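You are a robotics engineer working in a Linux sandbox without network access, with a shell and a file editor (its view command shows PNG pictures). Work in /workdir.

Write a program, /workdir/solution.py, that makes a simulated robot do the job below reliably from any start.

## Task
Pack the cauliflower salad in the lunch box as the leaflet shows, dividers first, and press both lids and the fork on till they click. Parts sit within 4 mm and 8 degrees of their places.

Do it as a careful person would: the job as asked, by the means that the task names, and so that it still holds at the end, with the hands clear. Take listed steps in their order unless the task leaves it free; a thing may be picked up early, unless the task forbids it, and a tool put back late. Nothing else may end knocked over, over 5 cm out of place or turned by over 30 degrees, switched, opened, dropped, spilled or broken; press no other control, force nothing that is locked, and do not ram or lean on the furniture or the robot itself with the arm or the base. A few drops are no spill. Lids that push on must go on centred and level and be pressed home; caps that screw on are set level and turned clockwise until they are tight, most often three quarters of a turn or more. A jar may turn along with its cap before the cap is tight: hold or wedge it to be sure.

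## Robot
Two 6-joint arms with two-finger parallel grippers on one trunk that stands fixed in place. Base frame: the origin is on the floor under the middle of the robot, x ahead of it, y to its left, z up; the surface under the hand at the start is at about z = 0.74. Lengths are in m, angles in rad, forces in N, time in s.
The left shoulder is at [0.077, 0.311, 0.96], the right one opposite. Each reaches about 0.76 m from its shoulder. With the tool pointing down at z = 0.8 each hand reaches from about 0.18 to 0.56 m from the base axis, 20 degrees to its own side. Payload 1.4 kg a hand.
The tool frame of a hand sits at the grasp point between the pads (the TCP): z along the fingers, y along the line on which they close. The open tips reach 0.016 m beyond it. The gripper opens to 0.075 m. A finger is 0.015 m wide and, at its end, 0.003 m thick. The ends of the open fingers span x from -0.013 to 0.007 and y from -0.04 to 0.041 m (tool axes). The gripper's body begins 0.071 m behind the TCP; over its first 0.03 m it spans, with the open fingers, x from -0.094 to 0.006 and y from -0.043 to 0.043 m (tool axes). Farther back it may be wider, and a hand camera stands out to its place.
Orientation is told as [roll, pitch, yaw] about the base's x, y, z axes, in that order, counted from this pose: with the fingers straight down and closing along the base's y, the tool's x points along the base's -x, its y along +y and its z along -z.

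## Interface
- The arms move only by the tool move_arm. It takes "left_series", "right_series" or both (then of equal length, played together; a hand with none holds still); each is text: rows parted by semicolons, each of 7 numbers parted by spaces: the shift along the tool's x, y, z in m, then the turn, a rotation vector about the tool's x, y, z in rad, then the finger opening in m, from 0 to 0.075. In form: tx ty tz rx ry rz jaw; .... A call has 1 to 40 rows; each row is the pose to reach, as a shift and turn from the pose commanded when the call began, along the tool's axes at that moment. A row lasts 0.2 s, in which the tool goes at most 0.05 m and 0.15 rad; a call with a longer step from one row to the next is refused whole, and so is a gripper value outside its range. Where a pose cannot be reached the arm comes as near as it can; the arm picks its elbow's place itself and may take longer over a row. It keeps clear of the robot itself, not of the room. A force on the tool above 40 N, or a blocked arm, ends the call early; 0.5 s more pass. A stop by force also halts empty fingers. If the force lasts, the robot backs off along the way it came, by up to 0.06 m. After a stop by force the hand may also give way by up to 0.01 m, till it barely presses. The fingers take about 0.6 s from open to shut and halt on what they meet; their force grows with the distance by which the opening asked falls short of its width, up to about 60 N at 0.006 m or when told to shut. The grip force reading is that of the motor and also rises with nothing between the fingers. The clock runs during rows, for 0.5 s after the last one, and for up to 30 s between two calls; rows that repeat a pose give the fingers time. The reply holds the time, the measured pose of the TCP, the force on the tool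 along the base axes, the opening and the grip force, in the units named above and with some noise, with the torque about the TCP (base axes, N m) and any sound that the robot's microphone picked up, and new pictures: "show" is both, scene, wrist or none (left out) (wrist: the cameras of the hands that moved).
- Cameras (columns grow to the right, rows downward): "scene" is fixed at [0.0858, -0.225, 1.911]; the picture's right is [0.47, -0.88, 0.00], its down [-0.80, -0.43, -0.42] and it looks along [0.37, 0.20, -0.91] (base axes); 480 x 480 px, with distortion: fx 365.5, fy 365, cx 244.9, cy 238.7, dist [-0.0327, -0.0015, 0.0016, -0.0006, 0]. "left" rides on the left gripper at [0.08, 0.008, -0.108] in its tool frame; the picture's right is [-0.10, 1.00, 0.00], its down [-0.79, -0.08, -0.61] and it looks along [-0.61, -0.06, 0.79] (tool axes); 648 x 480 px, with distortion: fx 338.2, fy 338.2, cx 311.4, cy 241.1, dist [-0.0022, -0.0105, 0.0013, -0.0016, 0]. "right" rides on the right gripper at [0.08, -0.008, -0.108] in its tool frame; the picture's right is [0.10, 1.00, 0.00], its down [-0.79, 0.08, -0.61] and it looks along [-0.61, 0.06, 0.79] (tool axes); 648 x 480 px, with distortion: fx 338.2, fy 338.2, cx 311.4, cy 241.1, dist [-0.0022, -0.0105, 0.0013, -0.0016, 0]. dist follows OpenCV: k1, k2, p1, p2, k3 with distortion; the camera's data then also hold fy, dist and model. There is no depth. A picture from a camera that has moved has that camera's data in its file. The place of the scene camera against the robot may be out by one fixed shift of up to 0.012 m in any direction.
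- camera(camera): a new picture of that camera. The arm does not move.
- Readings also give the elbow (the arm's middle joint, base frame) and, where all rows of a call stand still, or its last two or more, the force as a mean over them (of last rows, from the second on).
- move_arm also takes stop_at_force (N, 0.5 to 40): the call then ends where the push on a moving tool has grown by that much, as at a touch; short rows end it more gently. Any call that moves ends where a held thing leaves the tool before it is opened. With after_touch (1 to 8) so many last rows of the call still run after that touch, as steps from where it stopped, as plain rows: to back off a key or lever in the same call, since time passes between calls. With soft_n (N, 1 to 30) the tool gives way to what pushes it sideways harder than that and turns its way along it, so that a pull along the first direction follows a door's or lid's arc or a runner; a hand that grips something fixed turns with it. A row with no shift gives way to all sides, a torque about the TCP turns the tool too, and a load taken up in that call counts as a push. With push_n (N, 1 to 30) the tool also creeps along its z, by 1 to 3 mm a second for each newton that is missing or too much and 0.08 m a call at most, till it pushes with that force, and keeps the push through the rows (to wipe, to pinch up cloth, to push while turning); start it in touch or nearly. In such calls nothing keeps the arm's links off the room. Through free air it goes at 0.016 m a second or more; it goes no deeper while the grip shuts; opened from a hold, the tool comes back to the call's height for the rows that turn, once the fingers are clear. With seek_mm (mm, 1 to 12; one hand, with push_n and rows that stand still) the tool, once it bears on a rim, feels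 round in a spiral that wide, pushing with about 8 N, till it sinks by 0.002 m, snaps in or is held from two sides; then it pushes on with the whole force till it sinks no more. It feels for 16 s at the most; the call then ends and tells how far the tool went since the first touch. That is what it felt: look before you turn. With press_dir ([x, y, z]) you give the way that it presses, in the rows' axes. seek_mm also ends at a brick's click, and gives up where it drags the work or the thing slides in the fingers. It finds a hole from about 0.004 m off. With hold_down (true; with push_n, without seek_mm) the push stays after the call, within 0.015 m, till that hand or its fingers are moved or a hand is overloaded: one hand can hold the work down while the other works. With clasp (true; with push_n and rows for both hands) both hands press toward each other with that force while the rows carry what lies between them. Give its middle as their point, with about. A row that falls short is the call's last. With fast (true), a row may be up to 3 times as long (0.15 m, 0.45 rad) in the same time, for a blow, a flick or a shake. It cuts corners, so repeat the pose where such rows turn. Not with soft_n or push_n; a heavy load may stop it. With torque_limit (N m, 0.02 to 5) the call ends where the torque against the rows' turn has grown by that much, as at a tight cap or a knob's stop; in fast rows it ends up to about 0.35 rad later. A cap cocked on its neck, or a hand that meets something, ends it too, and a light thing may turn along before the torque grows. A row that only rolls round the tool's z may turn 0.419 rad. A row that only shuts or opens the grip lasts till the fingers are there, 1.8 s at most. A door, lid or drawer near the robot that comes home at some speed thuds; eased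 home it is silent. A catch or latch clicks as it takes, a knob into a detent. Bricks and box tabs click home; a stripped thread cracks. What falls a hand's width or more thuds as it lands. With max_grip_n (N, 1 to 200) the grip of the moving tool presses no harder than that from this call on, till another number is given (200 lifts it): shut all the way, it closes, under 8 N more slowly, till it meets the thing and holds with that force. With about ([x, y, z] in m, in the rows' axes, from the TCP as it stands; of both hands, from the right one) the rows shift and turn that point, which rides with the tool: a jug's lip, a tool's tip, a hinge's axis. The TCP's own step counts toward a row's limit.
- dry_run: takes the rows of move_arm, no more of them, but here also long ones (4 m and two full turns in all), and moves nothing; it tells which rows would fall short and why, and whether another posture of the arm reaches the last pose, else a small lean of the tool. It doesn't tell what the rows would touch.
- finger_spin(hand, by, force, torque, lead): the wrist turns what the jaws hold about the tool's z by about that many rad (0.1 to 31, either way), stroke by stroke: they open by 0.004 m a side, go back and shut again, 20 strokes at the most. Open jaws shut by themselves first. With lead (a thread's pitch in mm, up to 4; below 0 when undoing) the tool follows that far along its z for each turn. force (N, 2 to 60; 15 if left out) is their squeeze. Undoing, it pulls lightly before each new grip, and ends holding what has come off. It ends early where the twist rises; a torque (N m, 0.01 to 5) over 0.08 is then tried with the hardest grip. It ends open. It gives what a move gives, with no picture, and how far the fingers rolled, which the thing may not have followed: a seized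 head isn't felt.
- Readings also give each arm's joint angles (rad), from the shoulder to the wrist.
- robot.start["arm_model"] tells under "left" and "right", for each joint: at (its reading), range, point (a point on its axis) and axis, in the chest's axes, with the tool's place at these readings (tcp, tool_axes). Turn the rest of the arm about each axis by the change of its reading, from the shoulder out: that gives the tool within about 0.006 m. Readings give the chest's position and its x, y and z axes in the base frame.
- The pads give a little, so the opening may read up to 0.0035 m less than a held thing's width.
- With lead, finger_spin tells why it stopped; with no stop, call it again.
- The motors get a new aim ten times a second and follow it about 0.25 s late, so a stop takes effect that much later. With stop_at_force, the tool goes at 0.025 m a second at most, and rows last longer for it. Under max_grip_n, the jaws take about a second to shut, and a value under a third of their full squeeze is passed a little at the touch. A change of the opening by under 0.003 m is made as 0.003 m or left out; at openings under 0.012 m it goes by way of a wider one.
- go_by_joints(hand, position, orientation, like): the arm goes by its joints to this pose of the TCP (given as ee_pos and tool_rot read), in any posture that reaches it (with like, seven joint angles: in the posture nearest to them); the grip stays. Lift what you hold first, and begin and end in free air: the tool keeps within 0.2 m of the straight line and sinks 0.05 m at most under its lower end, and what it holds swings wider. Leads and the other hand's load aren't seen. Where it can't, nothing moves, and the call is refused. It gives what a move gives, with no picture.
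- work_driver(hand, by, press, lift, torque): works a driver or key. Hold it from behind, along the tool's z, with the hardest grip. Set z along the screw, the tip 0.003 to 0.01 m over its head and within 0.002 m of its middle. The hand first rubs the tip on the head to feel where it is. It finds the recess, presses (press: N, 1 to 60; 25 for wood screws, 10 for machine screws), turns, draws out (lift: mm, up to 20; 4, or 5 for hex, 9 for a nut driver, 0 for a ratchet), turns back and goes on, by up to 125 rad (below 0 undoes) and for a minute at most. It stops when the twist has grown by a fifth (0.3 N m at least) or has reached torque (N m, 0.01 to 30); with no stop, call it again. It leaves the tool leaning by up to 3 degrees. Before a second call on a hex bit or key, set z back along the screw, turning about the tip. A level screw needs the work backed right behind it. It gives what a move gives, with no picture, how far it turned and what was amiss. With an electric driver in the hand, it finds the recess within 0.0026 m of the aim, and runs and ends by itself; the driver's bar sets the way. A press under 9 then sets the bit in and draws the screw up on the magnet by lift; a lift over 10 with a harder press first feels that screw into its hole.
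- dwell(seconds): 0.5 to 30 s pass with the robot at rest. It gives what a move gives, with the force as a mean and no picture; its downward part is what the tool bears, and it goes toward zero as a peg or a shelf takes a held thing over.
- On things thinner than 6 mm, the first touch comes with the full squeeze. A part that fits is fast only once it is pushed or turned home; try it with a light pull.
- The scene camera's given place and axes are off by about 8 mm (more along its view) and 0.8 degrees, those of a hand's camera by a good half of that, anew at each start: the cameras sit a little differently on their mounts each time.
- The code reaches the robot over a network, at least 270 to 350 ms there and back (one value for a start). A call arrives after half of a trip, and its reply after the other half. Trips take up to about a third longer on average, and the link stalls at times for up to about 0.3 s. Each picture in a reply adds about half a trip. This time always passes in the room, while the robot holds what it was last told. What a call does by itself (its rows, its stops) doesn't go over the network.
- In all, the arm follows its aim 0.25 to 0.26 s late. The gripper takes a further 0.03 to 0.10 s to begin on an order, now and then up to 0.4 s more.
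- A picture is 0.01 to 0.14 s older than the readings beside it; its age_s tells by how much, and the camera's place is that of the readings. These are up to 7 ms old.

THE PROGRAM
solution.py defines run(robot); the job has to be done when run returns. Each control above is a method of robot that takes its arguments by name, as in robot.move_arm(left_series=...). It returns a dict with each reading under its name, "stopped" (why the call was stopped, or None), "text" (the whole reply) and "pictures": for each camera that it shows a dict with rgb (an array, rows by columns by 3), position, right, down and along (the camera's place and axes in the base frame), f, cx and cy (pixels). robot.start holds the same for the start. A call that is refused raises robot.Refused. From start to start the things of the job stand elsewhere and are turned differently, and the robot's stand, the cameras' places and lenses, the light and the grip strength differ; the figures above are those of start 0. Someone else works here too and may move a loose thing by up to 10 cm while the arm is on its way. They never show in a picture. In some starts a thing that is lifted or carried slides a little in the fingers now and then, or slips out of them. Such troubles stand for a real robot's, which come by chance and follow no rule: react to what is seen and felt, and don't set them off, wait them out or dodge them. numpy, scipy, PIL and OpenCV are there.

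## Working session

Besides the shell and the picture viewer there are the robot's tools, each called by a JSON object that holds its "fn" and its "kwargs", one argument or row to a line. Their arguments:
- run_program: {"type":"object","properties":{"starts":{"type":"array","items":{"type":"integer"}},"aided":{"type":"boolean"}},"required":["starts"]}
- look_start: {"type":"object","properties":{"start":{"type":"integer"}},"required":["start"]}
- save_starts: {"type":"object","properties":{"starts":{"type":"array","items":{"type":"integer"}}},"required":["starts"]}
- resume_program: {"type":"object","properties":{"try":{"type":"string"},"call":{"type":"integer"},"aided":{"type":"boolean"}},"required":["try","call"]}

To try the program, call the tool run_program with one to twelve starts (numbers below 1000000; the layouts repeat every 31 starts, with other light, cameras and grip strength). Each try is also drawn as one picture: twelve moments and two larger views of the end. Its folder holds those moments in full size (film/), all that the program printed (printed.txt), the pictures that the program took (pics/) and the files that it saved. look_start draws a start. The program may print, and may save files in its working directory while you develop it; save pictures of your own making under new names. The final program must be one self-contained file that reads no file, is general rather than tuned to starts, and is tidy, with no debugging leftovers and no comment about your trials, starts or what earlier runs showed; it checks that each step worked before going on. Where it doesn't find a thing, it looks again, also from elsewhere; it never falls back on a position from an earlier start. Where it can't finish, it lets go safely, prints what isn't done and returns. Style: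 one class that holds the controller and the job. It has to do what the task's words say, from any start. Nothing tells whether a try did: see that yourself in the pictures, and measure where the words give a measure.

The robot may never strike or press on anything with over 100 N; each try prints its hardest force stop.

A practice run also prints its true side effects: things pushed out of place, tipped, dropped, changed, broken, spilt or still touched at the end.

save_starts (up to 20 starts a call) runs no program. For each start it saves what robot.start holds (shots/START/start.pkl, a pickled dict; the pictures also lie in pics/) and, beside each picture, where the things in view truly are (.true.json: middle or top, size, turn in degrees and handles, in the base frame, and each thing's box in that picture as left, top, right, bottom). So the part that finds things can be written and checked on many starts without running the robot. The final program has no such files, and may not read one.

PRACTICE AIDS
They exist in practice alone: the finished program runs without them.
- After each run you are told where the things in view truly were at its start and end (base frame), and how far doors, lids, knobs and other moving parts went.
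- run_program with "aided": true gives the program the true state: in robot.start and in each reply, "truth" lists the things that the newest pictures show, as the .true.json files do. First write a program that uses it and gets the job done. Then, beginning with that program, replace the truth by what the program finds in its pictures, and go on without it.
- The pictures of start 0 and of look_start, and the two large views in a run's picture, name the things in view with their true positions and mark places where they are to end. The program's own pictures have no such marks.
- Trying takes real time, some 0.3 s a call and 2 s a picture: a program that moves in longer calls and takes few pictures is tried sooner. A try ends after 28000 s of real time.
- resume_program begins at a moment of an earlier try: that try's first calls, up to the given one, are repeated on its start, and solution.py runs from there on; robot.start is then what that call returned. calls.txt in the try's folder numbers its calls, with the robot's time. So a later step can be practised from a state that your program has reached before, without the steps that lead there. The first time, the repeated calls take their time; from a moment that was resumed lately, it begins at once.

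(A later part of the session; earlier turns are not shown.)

```bash
cd /workdir && cat dev/src/d_ctrl.py
```

```text
class Packer:
    """Drives the two arms and does the job."""

    def __init__(self, robot):
        self.robot = robot
        self.arms = [self.new_arm(side, robot.start) for side in ("left", "right")]
        self.left, self.right = self.arms
        self.box = None
        self.board = None
        self.room = ROBOT_BODY
        self.things = []
        self.sightings = []
        self.heard = ""

    # ------------------------------------------------------------------------------ moving

    @staticmethod
    def new_arm(side, reply):
        q, picture = read_joints(side, reply), reply["pictures"][side]
        axes = Rotation.from_matrix(np.c_[picture["right"], picture["down"], picture["along"]]).as_matrix()
        return Record(side=side, q=q, aim=q.copy(), lag=FRICTION_LAG.copy(), jaw=OPEN, width=OPEN, force=np.zeros(3),
                      mount=inverse(forward(side, q)) @ frame(axes, picture["position"]),
                      errors=USUAL_ERRORS.copy(), tips=None, greys=[], parked=False, held=None, grip=None)

    @staticmethod
    def tool(arm):
        return true_tool(arm.side, arm.errors, arm.q)

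    @staticmethod
    def joints(arm, tools):
        """The joint readings at which the tool truly has these poses."""
        q = backward(arm.side, inverse(stand_error(arm.side, arm.errors)) @ tools)
        return q - joint_errors(arm.errors, q - arm.errors[:6])

    def reach(self, arm, tools):
        """How far each pose keeps the joints from their limits; negative where it is out of reach."""
        q = self.joints(arm, tools)
        room = np.minimum(q + FRICTION_LAG[0] - JOINT_LOW, JOINT_HIGH - q - FRICTION_LAG[1])
        return np.nan_to_num(room.min(-1), nan=-1.0) - 0.02

    def play(self, arm, aims, jaws, **options):
        """Sends commanded joint angles as rows and takes in the reply. Tells why it stopped, if it did."""
        rows, last = [], arm.aim
        for aim, jaw in zip(aims, np.broadcast_to(jaws, len(aims))):
            step = offset(forward(arm.side, aim), forward(arm.side, last))
            count = int(max(length(step[:3]) / 0.045, length(step[3:]) / 0.135)) + 1
            rows += [(last + (aim - last) * k / count, jaw) for k in range(1, count + 1)]
            last = aim
        for first in range(0, len(rows), 40):
            batch = rows[first:first + 40]
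            steps = inverse(forward(arm.side, arm.aim)) @ forward(arm.side, np.array([aim for aim, _ in batch]))
            numbers = np.c_[offset(steps, np.eye(4)), [jaw for _, jaw in batch]]
            series = "; ".join(" ".join(f"{n:.6f}" for n in row) for row in numbers)
            reply = self.robot.move_arm(**{arm.side + "_series": series}, **options)
            arm.aim, arm.jaw = batch[-1]
            self.take_in(arm, reply)
            if reply["stopped"] or "out of reach" in reply["text"]:
                self.hold_still(arm)
                return reply["stopped"] or "out of reach"
        return None

    def hold_still(self, arm):
        """After a call that fell short, makes the arm's present pose the commanded one."""
        arm.aim = np.clip(arm.motor, JOINT_LOW + 0.01, JOINT_HIGH - 0.01)
        pose = forward(arm.side, arm.aim)
        heading, lean, roll = angles_of(pose).tolist()
        self.robot.go_by_joints(hand=arm.side, position=pose[:3, 3].tolist(), orientation=[roll, -lean, heading])
        self.take_in(arm, self.robot.dwell(seconds=0.5))

    def take_in(self, arm, reply):
        arm.motor = read_joints(arm.side, reply)
        arm.q = np.clip(arm.q, arm.motor - BACKLASH, arm.motor + BACKLASH)
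        arm.width = reply[arm.side + "_gripper_width"]
        arm.force = np.array(reply.get(arm.side + "_mean force", reply[arm.side + "_ft_force"]))
        self.heard += reply["text"]

    def follow(self, arm, goals, **options):
        """Moves through joint angles, leading each joint by the lag that its friction causes."""
        aims, anchor, way, run = [], arm.q, np.zeros(6), np.zeros(6)
        lead = np.clip(arm.aim - arm.q, *(0.8 * arm.lag))
        for goal in goals:
            step = np.where(np.abs(goal - anchor) > 0.0006, goal - anchor, 0)
            run = np.where(step * way < 0, 0, run) + step
            way = np.where(step == 0, way, np.sign(step))
            wanted = np.where(way == 0, lead, np.where(way > 0, arm.lag[1], arm.lag[0]))
            if not aims and np.abs(wanted - lead).max() > 0.01:
                aims.append(anchor + 0.1 * lead + 0.9 * wanted)
            lead, anchor = wanted, anchor + step
            aims.append(anchor + lead)
        stopped = self.play(arm, aims + aims[-1:] * 2, arm.jaw, **options)
        if not stopped:
            arm.q = np.where(np.abs(run) > 0.015, arm.motor - way * BACKLASH, arm.q)
        return stopped

    def drive(self, arm, path, **options):
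        return self.follow(arm, self.joints(arm, path), **options)

    def fine_step(self, arm, goal, lever):
        """The best change of the joints toward a pose. A joint sticks and slips in a very small
        step, so each one either stays or makes a fair step, and the others make up for it."""
        full = self.joints(arm, goal) - arm.q
        rows = jacobian(arm.side, arm.q + full / 2) * np.array([1, 1, 0.6, lever, lever, lever])[:, None]
        best, best_cost = np.zeros(6), length(rows @ full)
        for moving in grid(*[(0, 1)] * 6)[1:].astype(bool):
            step = np.zeros(6)
            step[moving] = np.linalg.lstsq(rows[:, moving], rows @ full, rcond=None)[0]
            scatter = np.where(np.abs(step) < 0.015, 0.003, 0.0015) * moving
            cost = np.hypot(length(rows @ (full - step)), np.linalg.norm(rows * scatter))
            if cost < best_cost and np.abs(step[moving]).min() > 0.004:
                best, best_cost = step, cost
        return best

    def creep(self, arm, goal, lever=0.07, free=True, **options):
        """A short, exact move at a steady pace; lever weighs turns against shifts. In free air it
        also learns the joints' lags. Tells whether anything was left to do."""
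        step = self.fine_step(arm, goal, lever)
        if not step.any():
            return False
        count = int(np.abs(step).max() / 0.014) + 1
        stopped = self.follow(arm, arm.q + step * np.arange(1, count + 1)[:, None] / count, **options)
        if free and not stopped:
            for joint in np.nonzero(step)[0]:
                way, gain = int(step[joint] > 0), 0.6 if abs(step[joint]) > 0.015 else 0.25
                arm.lag[way, joint] += gain * np.clip(arm.aim[joint] - arm.q[joint] - arm.lag[way, joint], -0.01, 0.01)
        return True

    def settle(self, arm, goal, lever=0.07):
        for _ in range(4):
            if not self.creep(arm, goal, lever):
                break

    def set_jaw(self, arm, jaw, **options):
        self.play(arm, [arm.aim] * 3, np.clip(jaw, 0, OPEN), **options)

    # ------------------------------------------------------------------------------ keeping clear

    def obstacles(self, skip=()):
        blocks = self.room + (carried(self.box, BOX_WALLS + BOX_RIBS) if self.box is not None else [])
        return blocks + [block for thing in self.things if not any(thing is other for other in skip)
                         for block in solids_of(thing)]

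    @staticmethod
    def clearance(tools, points, blocks, most=0.05):
        """For each tool pose the least distance of these points of the hand from the table and the solids."""
        world = apply(tools, points)
        doubt = 0.004 * ramp(-points[:, 2], 0.03, 0.06)
        least = np.minimum(world[..., 2] - TABLE, nearest(world, blocks, most + 0.004))
        return np.minimum((least - doubt).min(-1), most)

    def route(self, arm, goal, margin):
        """Tool poses to the goal that keep the hand and its load clear, by way of two corners if need be."""
        start = self.tool(arm)
        points = hand_points(max(arm.width, 0.02))
        if arm.held:
            points = np.vstack([points, apply(inverse(arm.grip), arm.held.kind.edges)])
        blocks = self.obstacles([arm.held])
        margin = min(margin, *(0.8 * self.clearance(np.array([start, goal]), points, blocks)))
        step, turn = (0.02, 0.07) if arm.held else (0.03, 0.09)
        detours = [[]]
        for back, rise in sorted(grid([0, 0.04, 0.08, 0.13, 0.2], [0, 0.03, 0.07]), key=length)[1:]:
            top, front = max(start[2, 3], goal[2, 3]) + rise, max(start[0, 3], goal[0, 3]) - back
            corners = [frame(end[:3, :3], (min(end[0, 3], front), end[1, 3], top)) for end in (start, goal)]
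            detours += [corners, corners[:1], corners[1:]]
        best, best_room = None, -np.inf
        for corners in detours:
            stops = [start] + corners + [goal]
            path = np.vstack([line(a, b, step, turn) for a, b in zip(stops, stops[1:])])
            if self.reach(arm, path).min() < -0.015 or np.abs(np.diff(self.joints(arm, path), axis=0)).max(initial=0) > 0.35:
                continue
            room = self.clearance(path, points, blocks).min()
            if room >= margin:
                return path
            if room > best_room:
                best, best_room = path, room
        return best if best_room > margin / 2 else None

    def travel(self, arm, goal, margin=0.015):
        """Goes to a pose through free air, with the other arm out of the way. Tells whether it got there."""
        self.park(self.left if arm is self.right else self.right)
        path, arm.parked = self.route(arm, goal, margin), False
        return path is not None and not self.drive(arm, path)

    def park(self, arm):
        sign = 1 if arm is self.left else -1
        for _ in range(2):
            if not arm.parked:
                path = self.route(arm, frame(attitude(sign * 0.5, 0.25), (0.31, sign * 0.46, 0.98)), 0.03)
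                arm.parked = path is not None and not self.drive(arm, path)

    def rise(self, arm, height=HOVER):
        start = self.tool(arm)
        path = line(start, raised(start, height), step=0.008)
        path = path[np.logical_and.accumulate(self.reach(arm, path) > -0.02)]
        return len(path) > 0 and not self.drive(arm, path)

    # ------------------------------------------------------------------------------ looking

    def look(self, arm):
        """A picture from the arm's camera, with its colours balanced on the gripper's grey."""
        picture = self.robot.camera(camera=arm.side)["pictures"][arm.side]
        image = picture["rgb"].astype(np.float32)
        gripper = gripper_mask(image)
        if not arm.held:
            arm.greys.append(image[cv2.erode(gripper, disc(6)) > 0].mean(0))
        gain = 45 / np.mean(arm.greys[:20], 0)
        return Record(arm=arm, q=arm.q, pose=self.camera_pose(arm, arm.errors, arm.q), gripper=gripper,
                      image=np.minimum(image * gain, 255 * gain.min()), colours={},
                      focal=np.array([picture["f"], picture.get("fy", picture["f"])]),
                      centre=np.array([picture["cx"], picture["cy"]]), dist=np.array(picture.get("dist", np.zeros(5))))

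    @staticmethod
    def camera_pose(arm, errors, q):
        return true_tool(arm.side, errors, q) @ true_mount(arm.mount, errors)

    def viewpoints(self, arm, target, ranges, margin, rolls=(0.0,), depression=0.33):
        """Free tool poses from which the target shows in the part of the picture that the gripper leaves free."""
        bearing = np.arctan2(*(target - SHOULDER[arm.side])[1::-1])
        heading, lean, roll, far = grid(bearing + np.arange(-1.2, 1.21, 0.2), np.arange(-0.15, 0.8, 0.15), rolls, ranges).T
        mount = true_mount(arm.mount, arm.errors)
        aim = mount[:3, 3] + far[:, None] * (mount[:3, :3] @ unit(np.array([0, -depression, 1])))
        rot = attitude(heading, lean, roll)
        tools = frame(rot, target - np.einsum("nij,nj->ni", rot, aim))
        tools = tools[self.reach(arm, tools) > 0.03]
        return tools[self.clearance(tools, hand_points(OPEN), self.obstacles(), margin + 0.01) > margin]

    def look_at(self, arm, target, far, lean, turn, margin=0.02):
        """Takes a picture of a place from about that far, with about that lean and turn of the hand."""
        tools = self.viewpoints(arm, target, far * np.array([1, 1.15, 1.35]), margin)
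        heading = turn + 0.7 * np.arctan2(*(target - SHOULDER[arm.side])[1::-1])
        cost = [length((angles_of(tool)[:2] - (heading, lean)) * (0.5, 1))
                + 4 * abs(length((tool @ arm.mount)[:3, 3] - target) - far) for tool in tools]
        for index in np.argsort(cost)[:6]:
            if self.travel(arm, tools[index], margin):
                return self.look(arm)
        return None

    # ------------------------------------------------------------------------------ calibration

    def find_box(self, view):
        """The box by this view alone, from the largest filled patches of its colour."""
        filled = cv2.morphologyEx((colour(view, "teal") > 0.5).astype(np.uint8), cv2.MORPH_CLOSE, disc(3))
        finds = []
        for pixels in blobs(cv2.morphologyEx(filled, cv2.MORPH_OPEN, disc(4)), 3000)[:2]:
            middle, _, degrees = cv2.minAreaRect(np.float32(on_height(view, pixels[::7], TABLE + 0.03)[:, :2]))
            yaw = (np.radians(degrees) + np.pi / 4) % (np.pi / 2) - np.pi / 4
            turns = (0, np.pi) if self.box is None else (np.pi * (self.box[0, 0] < 0),)
            finds += [self.fit_box(view, level(*middle, TABLE, yaw + turn)) for turn in turns]
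        best = max(finds, key=lambda found: found.share, default=None)
        return best if best and best.share > 0.7 and best.seen > 0.4 else None

    @staticmethod
    def fit_box(view, guess):
        spread = [0.02] * 3 + [0.07] * 3
        rough = fit([view], guess, [BOX_SHELL], spread, (60, 40, 25, 12, 6)).pose
        return fit([view], rough, [BOX_SHELL] + BOX_RINGS, spread, (5, 3, 3), carried(rough, BOX_WALLS))

    def add_sighting(self, view, found):
        """Keeps where a camera saw the box, weighted by the fit and by the play of the joints. One
        that disagrees with the others shows that the box was moved, or else is thrown away."""
        play = jacobian(view.arm.side, view.q, found.pose[:3, 3]) * 0.0014
        weight = np.linalg.cholesky(np.linalg.inv(2 * np.linalg.inv(found.information) + play @ play.T)).T
        stay = self.sightings[-1].stay if self.sightings else 0
        sighting = Record(view=view, box=inverse(view.pose) @ found.pose, weight=weight, stay=stay, guess=found.pose)
        before = [arm.errors for arm in self.arms], self.box
        self.sightings.append(sighting)
        for _ in range(2):
            if self.solve_errors() < 6:
                return True
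            (self.left.errors, self.right.errors), self.box = before
            sighting.stay += 1
        self.sightings.pop()
        return False

    def solve_errors(self):
        """Finds the arms' errors that agree with all sightings of the box, which may have been moved
        between stays, and with the fingertips' places in the pictures. Tells the last misfit."""
        size = len(USUAL_ERRORS)
        firsts = {sighting.stay: sighting.guess for sighting in self.sightings}

        def misfits(x):
            out, stays = [], x[2 * size:].reshape(-1, 3)
            boxes = frame(about(2, stays[:, 2]), np.c_[stays[:, :2], np.full(len(stays), TABLE)])
            for arm, errors in zip(self.arms, x[:2 * size].reshape(2, -1)):
                own = [s for s in self.sightings if s.view.arm is arm]
                out.append((errors - USUAL_ERRORS) / ERROR_SPREAD)
                if own:
                    seen = self.camera_pose(arm, errors, np.array([s.view.q for s in own])) @ np.array([s.box for s in own])
                    gaps = offset(seen, boxes[[s.stay for s in own]])
                    for sighting, gap in zip(own, gaps):
                        sighting.misfit = sighting.weight @ gap
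                        out.append(sighting.misfit)
                if arm.tips is not None:
                    tips = (FINGERTIP + (0, OPEN / 2, 0)) * np.array([[1, -1, 1], [1, 1, 1]])
                    pixels = lens(own[0].view, apply(inverse(true_mount(arm.mount, errors)), tips))
                    out.append((pixels - arm.tips).ravel() / 0.4)
            return np.concatenate(out)

        start = np.r_[self.left.errors, self.right.errors, np.ravel([(*p[:2, 3], yaw_of(p)) for p in firsts.values()])]
        result = least_squares(misfits, start, loss="soft_l1", f_scale=3, x_scale=0.01, ftol=1e-4, max_nfev=25)
        self.left.errors, self.right.errors = result.x[:2 * size].reshape(2, -1)
        self.box = level(*result.x[-3:-1], TABLE, result.x[-1])
        for sighting in self.sightings:
            sighting.view.pose = self.camera_pose(sighting.view.arm, sighting.view.arm.errors, sighting.view.q)
        return np.abs(self.sightings[-1].misfit).max()

    def calibrate(self, arm, count=12):
        """Looks at the box from postures that differ as much as they can."""
        visited, views = [], []
        for _ in range(count + 6):
            margin = 0.06 if len(views) < 2 else 0.03
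            tools = self.viewpoints(arm, self.box[:3, 3] + 0.025 * UP, (0.23, 0.27, 0.32), margin, (-0.45, -0.2, 0, 0.2, 0.45))
            q = self.joints(arm, tools)
            spread = length(q[:, None] - np.array(visited)).min(1) if views else -length(q - np.median(q, 0))
            if visited and not views:
                spread[length(q[:, None] - np.array(visited)).min(1) < 0.3] = -np.inf
            visited.append(q[spread.argmax()])
            if not self.travel(arm, tools[spread.argmax()], margin):
                continue
            view = self.look(arm)
            found = self.fit_box(view, self.box)
            if found.share < 0.75 or found.seen < 0.4:
                found = self.find_box(view)
            if found and self.add_sighting(view, found):
                views.append(view)
            if len(views) == count:
                break
        arm.tips = fingertip_pixels(views)
        self.solve_errors()

    def locate_box(self):
        """First sight of the box, and a cautious guess at the leaflet behind it."""
        for y, lean in grid((-0.06, 0.06, -0.2), (0.3, 0.5, 0.12)):
            self.travel(self.right, frame(attitude(0.2, lean), (0.37, y, 1.0)))
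            found = self.find_box(self.look(self.right))
            if found:
                x, y = found.pose[:2, 3]
                self.box = level(x, y, TABLE, yaw_of(found.pose))
                self.room = ROBOT_BODY + [solid(frame(about(1, 0.15), (x + 0.15, y, TABLE)), (0.1, 2.0, 0.6)),
                                          solid(shift(x, y, TABLE), (1.0, 2.0, 0.05))]
                return
        raise RuntimeError("the lunch box was not found")
```

```bash
cd /workdir && cat dev/src/e_find.py dev/src/f_plan.py dev/src/g_job.py
```

```text
    # ------------------------------------------------------------------------------ finding the things

    def find_board(self, views):
        """Finds the cutting board, and by it the table's edges, the leaflet and the wall."""
        x, y = self.box[:2, 3]
        for guess in patches(views, BOARD_FACE, (x - 0.02, y + 0.24), (x + 0.15, y + 0.45), 2):
            found = fit(views, guess, [BOARD_TOP], [0.02, 0.02, 0.002, 0.003, 0.003, 0.02], (40, 25, 12, 6, 4))
            if found.share > 0.5:
                self.board = level(*found.pose[:2, 3], TABLE, yaw_of(found.pose))
                self.room = ROBOT_BODY + carried(self.board, [BOARD, LEAFLET, WALL])
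                return True
        return False

    def ground(self, points):
        """The height of what is under points, and their distance from the step at the board's edge."""
        step = distance(points * (1, 1, 0), solid(shift(z=-1 - TABLE) @ self.board, (*2 * BOARD.half[:2], 2)))
        return TABLE + np.where(step < 0, 2 * BOARD.half[2], BOX_FLOOR * self.in_box(points)), np.abs(step)

    def in_box(self, points):
        return (np.abs((points - self.box[:3, 3]) @ self.box[:3, :2]) < np.array(BOX_SIZE[:2]) / 2).all(-1)

    @staticmethod
    def match(kind, guess, views, spread, widths, screens, axes=np.eye(3)):
        """Fits a thing to the views and scores the fit by its outline and by the colours within it."""
        found = fit(views[:4], guess, kind.parts, spread, widths, screens, axes)
        fills = [filling(views, found.pose, area, screens) for area in kind.inside]
        found.fills = fills
        found.score = found.share * float(ramp(found.seen, 0.1, 0.3)) * np.prod(fills)
        found.sure = found.score > 0.5 and min(fills) > 0.85 and tilt_of(found.pose) < 0.06
        return found

    def examine(self, kind, guess, views, screens):
        """Fits a thing near a rough place, in each of the ways in which it may lie there."""
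        views = [view for view in views if in_view(view, guess[:3, 3] + kind.height * UP)]
        views = sorted(views, key=lambda view: length(view.pose[:3, 3] - guess[:3, 3]))
        floor, step = self.ground(guess[:3, 3])
        upright = level(*guess[:2, 3], floor + (0.005 if kind is DIVIDER else 0), yaw_of(guess))
        spin = 1e-3 if len(kind.turns) > 2 else 0.1
        turns = (0, np.pi) if kind is FORK else (0,)
        tries = [(upright @ level(0, 0, 0, turn), 0.002, 0.003, 1.0) for turn in turns]
        if len(kind.turns) > 2 and step < 0.03:
            tries.append((upright, 0.006, 0.3, 0.94))
        if kind.tipped:
            tilt, middle = kind.tipped
            tries += [(raised(upright, middle) @ frame(about(2, turn) @ about(1, tilt)) @ shift(z=-0.6 * kind.height),
                       0.003, 0.15, 0.9) for turn in ROUND[::3]]
        finds = []
        for pose, rise, tilt, credit in tries:
            spread = [0.01, 0.01, rise, tilt, tilt, max(spin, tilt * (tilt > 0.1))]
            finds.append(self.match(kind, pose, views, spread, (16, 10, 7, 6), screens))
            finds[-1].score *= credit
            if finds[-1].score > 0.88 or len(finds) == len(turns) + 1 and max(found.score for found in finds) < 0.1:
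                break
        self.last_finds = finds
        return max(finds, key=lambda found: found.score)

    def detect(self, views):
        """Replaces the loose things by those that the views show."""
        self.things = [thing for thing in self.things if thing.place is not None]
        low, high = self.board[:2, 3] + TABLE_LOW, self.board[:2, 3] + TABLE_HIGH
        screens, finds = self.obstacles(), []
        for kind in STEPS:
            for guess in patches(views, kind.face, low, high, self.missing(kind) and len(kind.places) + 5):
                if distance(guess[:3, 3] + 0.02 * UP, carried(self.board, [LEAFLET])[0]) > 0.01:
                    finds.append((self.examine(kind, guess, views, screens), kind))
        self.all_finds = finds
        for found, kind in sorted(finds, key=lambda find: -find[0].score):
            thing = Record(kind=kind, pose=found.pose, sure=found.sure, place=None, fast=False, tries=0)
            apart = all(length(middle_of(thing) - middle_of(other)) > 0.025 for other in self.things)
            if found.score > 0.3 and apart and self.missing(kind):
                self.things.append(thing)

    def missing(self, kind):
        return len(kind.places) - sum(thing.kind is kind for thing in self.things)

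    def survey(self):
        """Looks over the whole table, from other sides too as long as something is missing."""
        for turn, lean, ahead in ((0, 0.1, 0), (0.6, 0.25, 0.04), (-0.6, 0.0, -0.03)):
            views = []
            for arm, targets in ((self.left, ((-0.12, 0.1), (0.1, 0.2), (0.1, 0.44), (-0.1, 0.48), (-0.1, 0.27))),
                                 (self.right, ((0.06, -0.35), (-0.11, -0.3), (-0.13, -0.05), (0.02, -0.03)))):
                for x, y in targets:
                    views.append(self.look_at(arm, self.box[:3, 3] + (x + ahead, y, 0), 0.28, lean, turn))
            views = [view for view in views if view]
            if self.board is not None or self.find_board(views):
                self.detect(views)
                if not any(self.missing(kind) for kind in STEPS):
                    return
        if self.board is None:
            raise RuntimeError("the cutting board was not found")

    def follow_box(self, view):
        """Takes the box to be where this view shows it, with all that is in it. Tells whether it is shown."""
        guess, screens = level(*self.box[:2, 3], TABLE, yaw_of(self.box)), self.obstacles()[len(self.room):]
        found = fit([view], guess, [BOX_SHELL] + BOX_RINGS, [0.003, 0.003, 0.001, 0.002, 0.002, 0.01], (14, 8, 4, 3), screens)
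        self.last_box = found
        if found.share < 0.55 or found.seen < 0.1:
            return False
        self.move_box(found.pose)
        return True

    def move_box(self, pose):
        for thing in self.things:
            if self.in_box(middle_of(thing)) and not any(thing is arm.held for arm in self.arms):
                thing.pose = pose @ inverse(self.box) @ thing.pose
        self.box = pose

    def recover_box(self, arm):
        """Finds the box anew from farther off."""
        for turn, lean in ((0, 0.1), (0.5, 0.3), (-0.5, 0.0)):
            view = self.look_at(arm, self.box[:3, 3], 0.3, lean, turn)
            found = view and not self.follow_box(view) and self.find_box(view)
            if found:
                self.move_box(level(*found.pose[:2, 3], TABLE, yaw_of(found.pose)))
            if view and self.follow_box(view):
                return
        raise RuntimeError("the lunch box was lost from sight")

    def confirm(self, thing, views, tilt=0.003):
        """Corrects the pose of a thing by views that should show it. Tells whether they do."""
        tilt = max(tilt, 0.05 * (tilt_of(thing.pose) > 0.06))
        spread = [0.006, 0.006, 0.0015 + 0.01 * tilt, tilt, tilt, 1e-3 if len(thing.kind.turns) > 2 else 0.05]
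        found = self.match(thing.kind, thing.pose, views, spread, (20, 12, 6, 4), self.obstacles([thing]))
        self.last_confirm = found
        if found.score > 0.25:
            thing.pose = found.pose
        return found.score > 0.25

    def look_around(self, point):
        """Close views of a place from three sides. In the box they are steep, and lined up on the box."""
        arm = min(self.arms, key=lambda arm: length(point - SHOULDER[arm.side]))
        boxed, views = self.in_box(point), []
        for turn, lean in ((-0.7, 0.1), (0.0, -0.1), (0.7, 0.1)) if boxed else ((-0.9, 0.6), (0.0, 0.1), (0.9, 0.6)):
            view = self.look_at(arm, point, 0.21, lean, turn)
            if view and (not boxed or self.follow_box(view)):
                view.box = self.box
                views.append(view)
        for view in views:
            view.pose = self.box @ inverse(view.box) @ view.pose
        if boxed and not views:
            self.recover_box(arm)
        return views

    def study(self, thing):
        """Looks closely at a thing that was not seen well, and over the whole table if it is gone."""
        views = self.look_around(middle_of(thing))
        guess = level(*middle_of(thing), yaw_of(thing.pose))
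        found = self.examine(thing.kind, frame(guess[:3, :3], (*guess[:2, 3], TABLE)), views, self.obstacles([thing]))
        if found.score > 0.3:
            thing.pose, thing.sure = found.pose, True
        else:
            thing.place = None
            self.survey()

    # ------------------------------------------------------------------------------ planning

    def appraise(self, arm, tools, thing):
        """What it costs to take or leave a thing at each tool pose; infinite where it cannot be done."""
        room = np.minimum(self.reach(arm, tools), self.reach(arm, raised(tools, HOVER)))
        cost, ok = np.full(room.shape, np.inf), room > 0
        free = self.clearance(tools[ok], hand_points(thing.kind.width + 0.004), self.obstacles([thing]), 0.007)
        slant = np.arccos(np.clip(-tools[ok][:, 2, 2], -1, 1))
        cost[ok] = (np.where(free > -0.001, ((0.007 - free) / 0.004) ** 2, np.inf)
                    + ramp(room[ok], 0.2, 0) + 1.5 * np.maximum(slant - 0.35, 0))
        return cost

    def cheapest(self, arm, thing, pose, grips, give=NO_SLACK):
        """For each grip the least cost of having a thing at a pose, and the turn and slack that give it."""
        turns = frame(about(2, np.array(thing.kind.turns)))
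        variants = (turns[:, None] @ give.poses).reshape(-1, 4, 4)
        cost = self.appraise(arm, (pose @ variants)[:, None] @ grips, thing) + np.tile(give.cost, len(turns))[:, None]
        return cost.min(0), variants[cost.argmin(0)]

    def spots(self, thing, count=8):
        """Free and level places on the table for a thing, first those that both arms reach best."""
        low, high = self.board[:2, 3] + TABLE_LOW + 0.015, self.board[:2, 3] + TABLE_HIGH - 0.015
        yaws = np.arange(4) * np.pi / 2 if len(thing.kind.turns) <= 2 else [0]
        x, y, yaw = grid(np.arange(low[0], high[0], 0.02), np.arange(-0.4, 0.4, 0.02), yaws).T
        poses = frame(about(2, yaw), np.c_[x, y, 0 * x + TABLE + 0.01])
        points = apply(poses, thing.kind.edges * (1, 1, 0))
        height, step = self.ground(points)
        blocks = [block for block in self.obstacles([thing]) if block.half[2] > BOARD.half[2] or block.half[0] < 0.1]
        room = nearest(points, blocks + [solid(self.box, BOX_SIZE)], 0.05).min(1)
        usable = ((points[..., :2] > low) & (points[..., :2] < high)).all((1, 2)) & (room > 0.012)
        usable &= (np.ptp(height, axis=1) == 0) & (step.min(1) > 0.006)
        poses[:, 2, 3] = height[:, 0]
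        rank = np.max([length(poses[:, :3, 3] - shoulder) for shoulder in SHOULDER.values()], 0) - 2 * room
        chosen = []
        for i in np.nonzero(usable)[0][np.argsort(rank[usable])]:
            if len(chosen) < count * len(yaws) and all(np.hypot(x[i] - x[j], y[i] - y[j]) > 0.05 or yaw[i] != yaw[j] for j in chosen):
                chosen.append(i)
        return poses[chosen]

    def plan(self, thing, place):
        """The cheapest first leg toward a place in the box: straight there, or to a spot on the table
        from which either hand takes the thing anew. None if there is no way."""
        grips, own = thing.kind.holds.poses, thing.kind.holds.cost
        takes = [self.cheapest(arm, thing, thing.pose, grips) for arm in self.arms]
        leaves = [self.cheapest(arm, thing, self.box @ place, grips, thing.kind.slack)[0] for arm in self.arms]

        def legs(spot, ends, rest):
            for arm, (take, turns), end in zip(self.arms, takes, ends):
                i = np.argmin(own + take + end)
                yield Record(arm=arm, hold=grips[i], turn=turns[i], spot=spot, cost=own[i] + take[i] + end[i] + rest)

        best = min(legs(None, leaves, 0), key=lambda leg: leg.cost)
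        least = RELAY + min((own + take).min() for take, _ in takes) + min((own + leave).min() for leave in leaves)
        for spot in self.spots(thing) if thing.kind is not DIVIDER else ():
            if best.cost > least + 0.1:
                there = [self.cheapest(arm, thing, spot, grips)[0] for arm in self.arms]
                rest = RELAY + min((own + take + leave).min() for take, leave in zip(there, leaves))
                best = min(best, *legs(spot, there, rest), key=lambda leg: leg.cost)
        return best if np.isfinite(best.cost) else None

    def opening(self, thing, tool, width):
        """The opening that leaves the fingers as clear of the thing as of all else."""
        jaws, blocks = np.minimum(width + np.arange(0.004, 0.025, 0.001), OPEN), self.obstacles([thing])
        room = [min((jaw - width) / 2, self.clearance(tool[None], hand_points(jaw), blocks)[0]) for jaw in jaws]
        return jaws[np.argmax(room)]

    # ------------------------------------------------------------------------------ taking and leaving

    def descend(self, arm, goal, entry, lever):
        """Lowers the tool to a pose, lined up at the entry height. Tells how far above the pose it ends."""
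        for height in (0.058, 0.035):
            if height > entry + 0.005:
                self.creep(arm, raised(goal, height), lever)
        self.settle(arm, raised(goal, entry), lever)
        for height in np.linspace(entry, 0, int(entry / 0.018) + 2)[1:]:
            self.creep(arm, raised(goal, height), lever, free=False)
            if self.tool(arm)[2, 3] > goal[2, 3] + height + 0.007:
                break
        return self.tool(arm)[2, 3] - goal[2, 3]

    def pick(self, thing, leg):
        """Takes a thing up as planned. Tells whether it is in the hand."""
        arm, kind = leg.arm, thing.kind
        thing.pose = thing.pose @ leg.turn
        planned = thing.pose @ leg.hold
        if not self.travel(arm, raised(planned, HOVER)):
            return False
        view = self.look(arm)
        if self.in_box(middle_of(thing)):
            self.follow_box(view)
        thing.sure = self.confirm(thing, [view])
        goal = thing.pose @ leg.hold
        if not thing.sure or length(offset(goal, planned)[:3]) > 0.012 or self.reach(arm, goal) < -0.015:
            return False
        self.set_jaw(arm, self.opening(thing, goal, kind.width))
        if self.descend(arm, goal, 0.02, 0.04) < 0.005:
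            self.set_jaw(arm, 0, max_grip_n=kind.squeeze)
        if abs(arm.width - kind.width) > 0.006:
            self.set_jaw(arm, self.opening(thing, goal, kind.width))
            self.rise(arm)
            thing.sure = False
            return False
        # The fingers centre the thing between them and turn it square to them.
        meant = inverse(leg.hold)
        arm.held, arm.grip = thing, inverse(moved(meant, offset(inverse(self.tool(arm)) @ thing.pose, meant) * (1, 0, 1, 0, 1, 0)))
        if kind is DIVIDER and not self.in_box(middle_of(thing)):
            self.room = self.room + carried(thing.pose, [RACK])
        self.rise(arm)
        return arm.held is not None

    def check_grip(self, arm, view):
        """Corrects where the held thing sits in the fingers."""
        thing, tool = arm.held, self.tool(arm)
        found = self.match(thing.kind, tool @ inverse(arm.grip), [view], [0.003, 0.0007, 0.003, 0.005, 0.03, 0.005],
                           (20, 12, 6, 4), (), tool[:3, :3])
        self.last_grip = found
        if found.score > 0.25:
            arm.grip = inverse(found.pose) @ tool
        thing.pose = tool @ inverse(arm.grip)

    def put(self, arm, spot, place):
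        """Sets the held thing down at a place in the box, or else on a spot. Tells whether it did."""
        thing, kind = arm.held, arm.held.kind
        give = NO_SLACK if place is None else kind.slack
        for _ in range(4):
            target = spot if place is None else self.box @ place
            cost, variant = self.cheapest(arm, thing, target, arm.grip[None], give)
            planned = target @ variant[0] @ arm.grip
            if not np.isfinite(cost[0]) or not self.travel(arm, raised(planned, HOVER)) or not arm.held:
                return False
            view = self.look(arm)
            self.check_grip(arm, view)
            if place is not None and not self.follow_box(view):
                self.recover_box(arm)
                continue
            target = spot if place is None else self.box @ place
            goal = target @ variant[0] @ arm.grip
            if length(offset(goal, planned) * (1, 1, 1, 0.1, 0.1, 0.1)) > 0.012:
                continue
            lever = length(apply(inverse(arm.grip), kind.edges)).max()
            self.last_short = self.descend(arm, goal, kind.entry, lever)
            if self.last_short < 0.006 and arm.held:
                self.release(arm)
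                thing.pose = target @ level(0, 0, 0, yaw_of(variant[0]))
                return True
            self.rise(arm, goal[2, 3] + HOVER - self.tool(arm)[2, 3])
            if not arm.held:
                break
        return False

    def release(self, arm):
        thing, tool = arm.held, self.tool(arm)
        thing.pose, arm.held = tool @ inverse(arm.grip), None
        self.set_jaw(arm, self.opening(thing, tool, max(arm.width + 0.001, thing.kind.width - 0.001)))
        self.rise(arm)

    def set_aside(self, arm):
        """Leaves the held thing on a free spot of the table."""
        thing = arm.held
        for spot in self.spots(thing, 20):
            if not arm.held or self.put(arm, spot, None):
                break
        thing.sure = False

    # ------------------------------------------------------------------------------ the job

    def misplacement(self, thing):
        """How far a thing is from its place, as a share of the 4 mm and 8 degrees that are allowed."""
        kind = thing.kind
        gap = inverse(self.box @ kind.places[thing.place]) @ thing.pose
        middle = UP * kind.height / 2
        turn = 0 if len(kind.turns) > 2 else np.abs((yaw_of(gap) - np.array(kind.turns) + np.pi) % (2 * np.pi) - np.pi).min()
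        return max(length(apply(gap, middle[None])[0, :2]) / 0.004, np.hypot(tilt_of(gap), turn) / np.radians(8))

    def next_move(self, kind):
        """The thing to be packed next and the number of its place: first one that lies amiss in the box."""
        own = [thing for thing in self.things if thing.kind is kind]
        free = [i for i in range(len(kind.places)) if i not in [thing.place for thing in own]]
        loose = [thing for thing in own if thing.place is None]
        for thing in loose:
            if self.in_box(middle_of(thing)):
                return thing, min(free, key=lambda i: length((self.box @ kind.places[i])[:3, 3] - middle_of(thing)))
        return min(loose, key=lambda thing: thing.tries + length(middle_of(thing) - self.box[:3, 3])), free[0]

    def advance(self, thing, index):
        """Carries a thing one leg toward its place, and checks how it has come to rest."""
        place = thing.kind.places[index]
        leg = self.plan(thing, place)
        if leg is None or not self.pick(thing, leg):
            thing.tries += 1
        elif not self.put(leg.arm, leg.spot, place if leg.spot is None else None):
            thing.tries += 1
            if leg.arm.held:
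                self.set_aside(leg.arm)
        elif leg.spot is not None:
            thing.sure = self.confirm(thing, [self.look(leg.arm)])
        else:
            view, thing.place = self.look(leg.arm), index
            if not (self.follow_box(view) and self.confirm(thing, [view]) and self.misplacement(thing) < 0.6):
                self.inspect([thing])

    def inspect(self, things):
        """Measures packed things from three sides; those that are amiss count as loose again."""
        views = self.look_around(np.mean([middle_of(thing) for thing in things], 0))
        for thing in things:
            thing.sure = self.confirm(thing, views, 0.03)
            if not thing.sure or self.misplacement(thing) > 0.8:
                thing.place = None

    def pack(self, kind):
        for _ in range(6 * len(kind.places) + 6):
            own = [thing for thing in self.things if thing.kind is kind]
            if sum(thing.place is not None for thing in own) == len(kind.places):
                return
            if all(thing.place is not None for thing in own):
                self.survey()
                continue
            thing, index = self.next_move(kind)
            if thing.sure:
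                self.advance(thing, index)
            else:
                self.study(thing)
        raise RuntimeError(f"a {kind.name} is not in its place")

    def prepare(self):
        self.locate_box()
        for arm in (self.right, self.left):
            self.calibrate(arm)
        self.sightings = []
        self.survey()
```

```bash
cd /workdir && cat dev/devrun.py dev/sol_job.py dev/rp.py dev/ed.py dev/mk.sh; cat dev/s38.py; ls; ls runs 2>/dev/null | tail -20
```

```text
"""Development runner: logs against the truth and keeps checkpoints."""
from job import *
from harness import *
import glob
NAMES={'floret':'raw floret','corn cup':'sweet corn cup','fork':'picnic fork'}
def mm(x): return np.round(np.asarray(x,float)*1e3,1).tolist()
def dg(x): return np.round(np.degrees(x),1).tolist()
class Dev(Packer):
    quiet=False
    def say(s,*a): print(s.robot.n,*a,flush=True)
    def look(s,arm):
        v=super().look(arm);v.n=s.robot.n
        for t in s.robot.truth or []:
            if t['name']=='lunch box': s.tbox=t
        pickle.dump((s.robot.n,arm.side,v.pose,s.tool(arm),s.box,[(t.kind.name,t.pose,t.place,t is arm.held) for t in s.things],arm.grip if arm.held else None,arm.greys[:20],arm.width),open('views.pkl','ab'))
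        return v
    def true(s,thing):
        T=[t for t in s.robot.truth or [] if t['name']==NAMES.get(thing.kind.name,thing.kind.name)]
        return min(T,key=lambda t:length(t['centre']-middle_of(thing))) if T else None
    def err(s,thing):
        t=s.true(thing)
        return 'e%s t%d/%d'%(mm(middle_of(thing)-t['centre']),np.degrees(tilt_of(thing.pose)),t['tilt']) if t else ''
    def rel(s,thing):
        """estimated and true offset from the nearest place, in the box frame"""
        t=s.true(thing);P=min(thing.kind.places,key=lambda P:length((s.box@P)[:3,3]-thing.pose[:3,3]));m=P[:3,3]+UP*thing.kind.height/2
        e=apply(inverse(s.box),middle_of(thing)[None])[0]-m;o='est%s t%d'%(mm(e),np.degrees(tilt_of(thing.pose)))
        if t and hasattr(s,'tbox'): o+=' TRUE%s t%d'%(mm(about(2,-yaw_of(s.box))@(np.array(t['centre'])-s.tbox['centre']+(0,0,.025))-m),t['tilt'])
        return o
    def confirm(s,thing,views,*a):
        before=thing.pose;r=super().confirm(thing,views,*a);f=s.last_confirm
        s.say('  confirm',thing.kind.name[:8],len(views),'sc%.2f seen%.2f'%(f.score,f.seen),'d',mm(f.pose[:3,3]-before[:3,3]),s.rel(thing) if s.in_box(middle_of(thing)) else s.err(thing));return r
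    def follow_box(s,view):
        b=s.box;r=super().follow_box(view);f=s.last_box
        if not s.quiet or not r: s.say('  box sh%.2f seen%.2f'%(f.share,f.seen),'d',mm(f.pose[:3,3]-b[:3,3]),dg(yaw_of(f.pose)-yaw_of(b)),'z',mm(f.pose[2,3]-TABLE),'e',mm(f.pose[:2,3]-s.tbox['centre'][:2]) if hasattr(s,'tbox') else '')
        return r
    def check_grip(s,arm,view):
        g=inverse(arm.grip);r=super().check_grip(arm,view);f=s.last_grip;d=offset(inverse(s.tool(arm))@f.pose,g)
        s.say('  grip sc%.2f seen%.2f'%(f.score,f.seen),'w',mm(arm.width),'d',mm(d[:3]),dg(d[3:]),s.err(arm.held));return r
    def descend(s,arm,goal,entry,lever):
        r=super().descend(arm,goal,entry,lever);d=offset(s.tool(arm),goal)
        s.say('  down',mm(d[:3]),dg(d[3:]),'att',np.round(np.degrees(angles_of(goal))).tolist(),'F',arm.force.round(0).tolist());return r
    def pick(s,thing,leg):
        s.say('PICK',thing.kind.name,thing.pose[:2,3].round(3),leg.arm.side,'cost%.1f'%leg.cost,'direct' if leg.spot is None else leg.spot[:2,3].round(2))
        r=super().pick(thing,leg)
        if not r: s.say('  PICK FAILED w',mm(leg.arm.width))
        return r
    def put(s,*a):
        r=super().put(*a)
        if not r: s.say('  PUT FAILED')
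        return r
    def study(s,thing):
        s.say('STUDY',thing.kind.name,thing.pose[:2,3].round(3));super().study(thing);s.say('  studied',[round(float(f.score),2) for f in s.last_finds],s.err(thing))
    def inspect(s,things):
        s.say('INSPECT',len(things));return super().inspect(things)
    def survey(s):
        s.say('SURVEY');super().survey();s.say('  missing',[(k.name,s.missing(k)) for k in STEPS if s.missing(k)],'unsure',[t.kind.name for t in s.things if not t.sure])
    def plan(s,thing,place):
        r=super().plan(thing,place)
        if r is None: s.say('NO PLAN',thing.kind.name,thing.pose[:3,3].round(3),dg(tilt_of(thing.pose)))
        return r
    def next_move(s,kind):
        s.save();return super().next_move(kind)
    def save(s):
        pickle.dump({k:v for k,v in s.__dict__.items() if k!='robot' and not k.startswith(('last_','all_'))},open('ck%d.pkl'%s.robot.n,'wb'))
    @classmethod
    def resume(cls,robot,run,n):
        s=cls.__new__(cls);s.__dict__.update(pickle.load(open('/workdir/runs/%s/ck%d.pkl'%(run,n),'rb')));s.robot=Rec(robot);s.robot.n=n
        for t in s.things: t.kind=[k for k in STEPS if k.name==t.kind.name][0]
        return s
import sys; sys.path.insert(0,'/workdir/dev')
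from devrun import *
def run(robot):
    p=Dev(Rec(robot));t=time.time()
    p.prepare();p.say('prepared',int(time.time()-t));p.save()
    p.pack(DIVIDER);p.save()
    p.pack(FLORET);p.save();p.say('t',int(time.time()-t))
from devrun import *
def replay(run,n,cls=Dev):
    s=cls.__new__(cls);s.__dict__.update(pickle.load(open('/workdir/runs/%s/ck%d.pkl'%(run,n),'rb')))
    s.robot=Replay('/workdir/runs/'+run,n)
    for t in s.things: t.kind=[k for k in STEPS if k.name==t.kind.name][0]
    os.chdir('/tmp');return s
def sub(path,old,new,count=1):
    s=open(path).read();assert s.count(old)>=1,(path,old);open(path,'w').write(s.replace(old,new,count))
def between(path,a,b,new):
    s=open(path).read();i=s.index(a);j=s.index(b,i+1) if b else len(s);open(path,'w').write(s[:i]+new+s[j:])
A,B,C,D,F,G,H=['/workdir/dev/src/'+n+'.py' for n in('a_base','b_pics','c_things','d_ctrl','e_find','f_plan','g_job')]
#!/bin/bash
cd /workdir/dev; cat src/*.py > job.py
from data import *
import json
KN={'raw floret':FLORET,'cucumber chunk':CUCUMBER,'sweet corn cup':CORN_CUP,'dressing pot':POT,'dressing pot lid':POT_LID,'lunch box lid':BOX_LID,'picnic fork':FORK,'divider':DIVIDER}
for st in [int(a) for a in sys.argv[1:]] or RUNS:
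    S,V=bviews(st,'survey','first');p=Packer.__new__(Packer);p.box=S['box'];p.things=[];p.room=[];p.arms=S['arms'];p.left,p.right=p.arms
    p.find_board(V);p.detect(V);print('start',st,p.box[:2,3]);t0=time.time()
    for kind in STEPS:
        o=[]
        for _ in range(3*len(kind.places)):
            if all(t.place is not None for t in p.things if t.kind is kind):break
            th,i=p.next_move(kind);leg=p.plan(th,kind.places[i])
            if leg is None: o.append('NONE %s'%th.pose[:2,3]);th.place=i;th.pose=p.box@kind.places[i];continue
            tgt=p.box@kind.places[i] if leg.spot is None else leg.spot
            c,v=p.cheapest(leg.arm,th,tgt,leg.hold[None],kind.slack if leg.spot is None else NO_SLACK);T=tgt@v[0]@leg.hold
            cl=p.clearance(T[None],hand_points(kind.width+.004),p.obstacles([th]))[0];h,l,r=angles_of(T)
            if leg.spot is None: o.append('%s%.1f(c%.1f l%.0f r%.0f d%.0f)'%(leg.arm.side[0],leg.cost,cl*1e3,np.degrees(l),np.degrees(r),v[0][2,3]*1e3));th.place=i
            else: o.append('%s>'%leg.arm.side[0])
            th.pose=tgt
        print('   ',kind.name[:9],' '.join(o))
    print('    t',int(time.time()-t0))
dev
pics
runs
shots
solution.py
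start0
006_start9
007_start4
007_start9
008_start9
009_start1
010_start0
010_start2
011_start1
011_start10
011_start11
011_start3
011_start4
011_start5
011_start6
011_start7
011_start8
011_start9
012_start31
013_start40
014_start40
```

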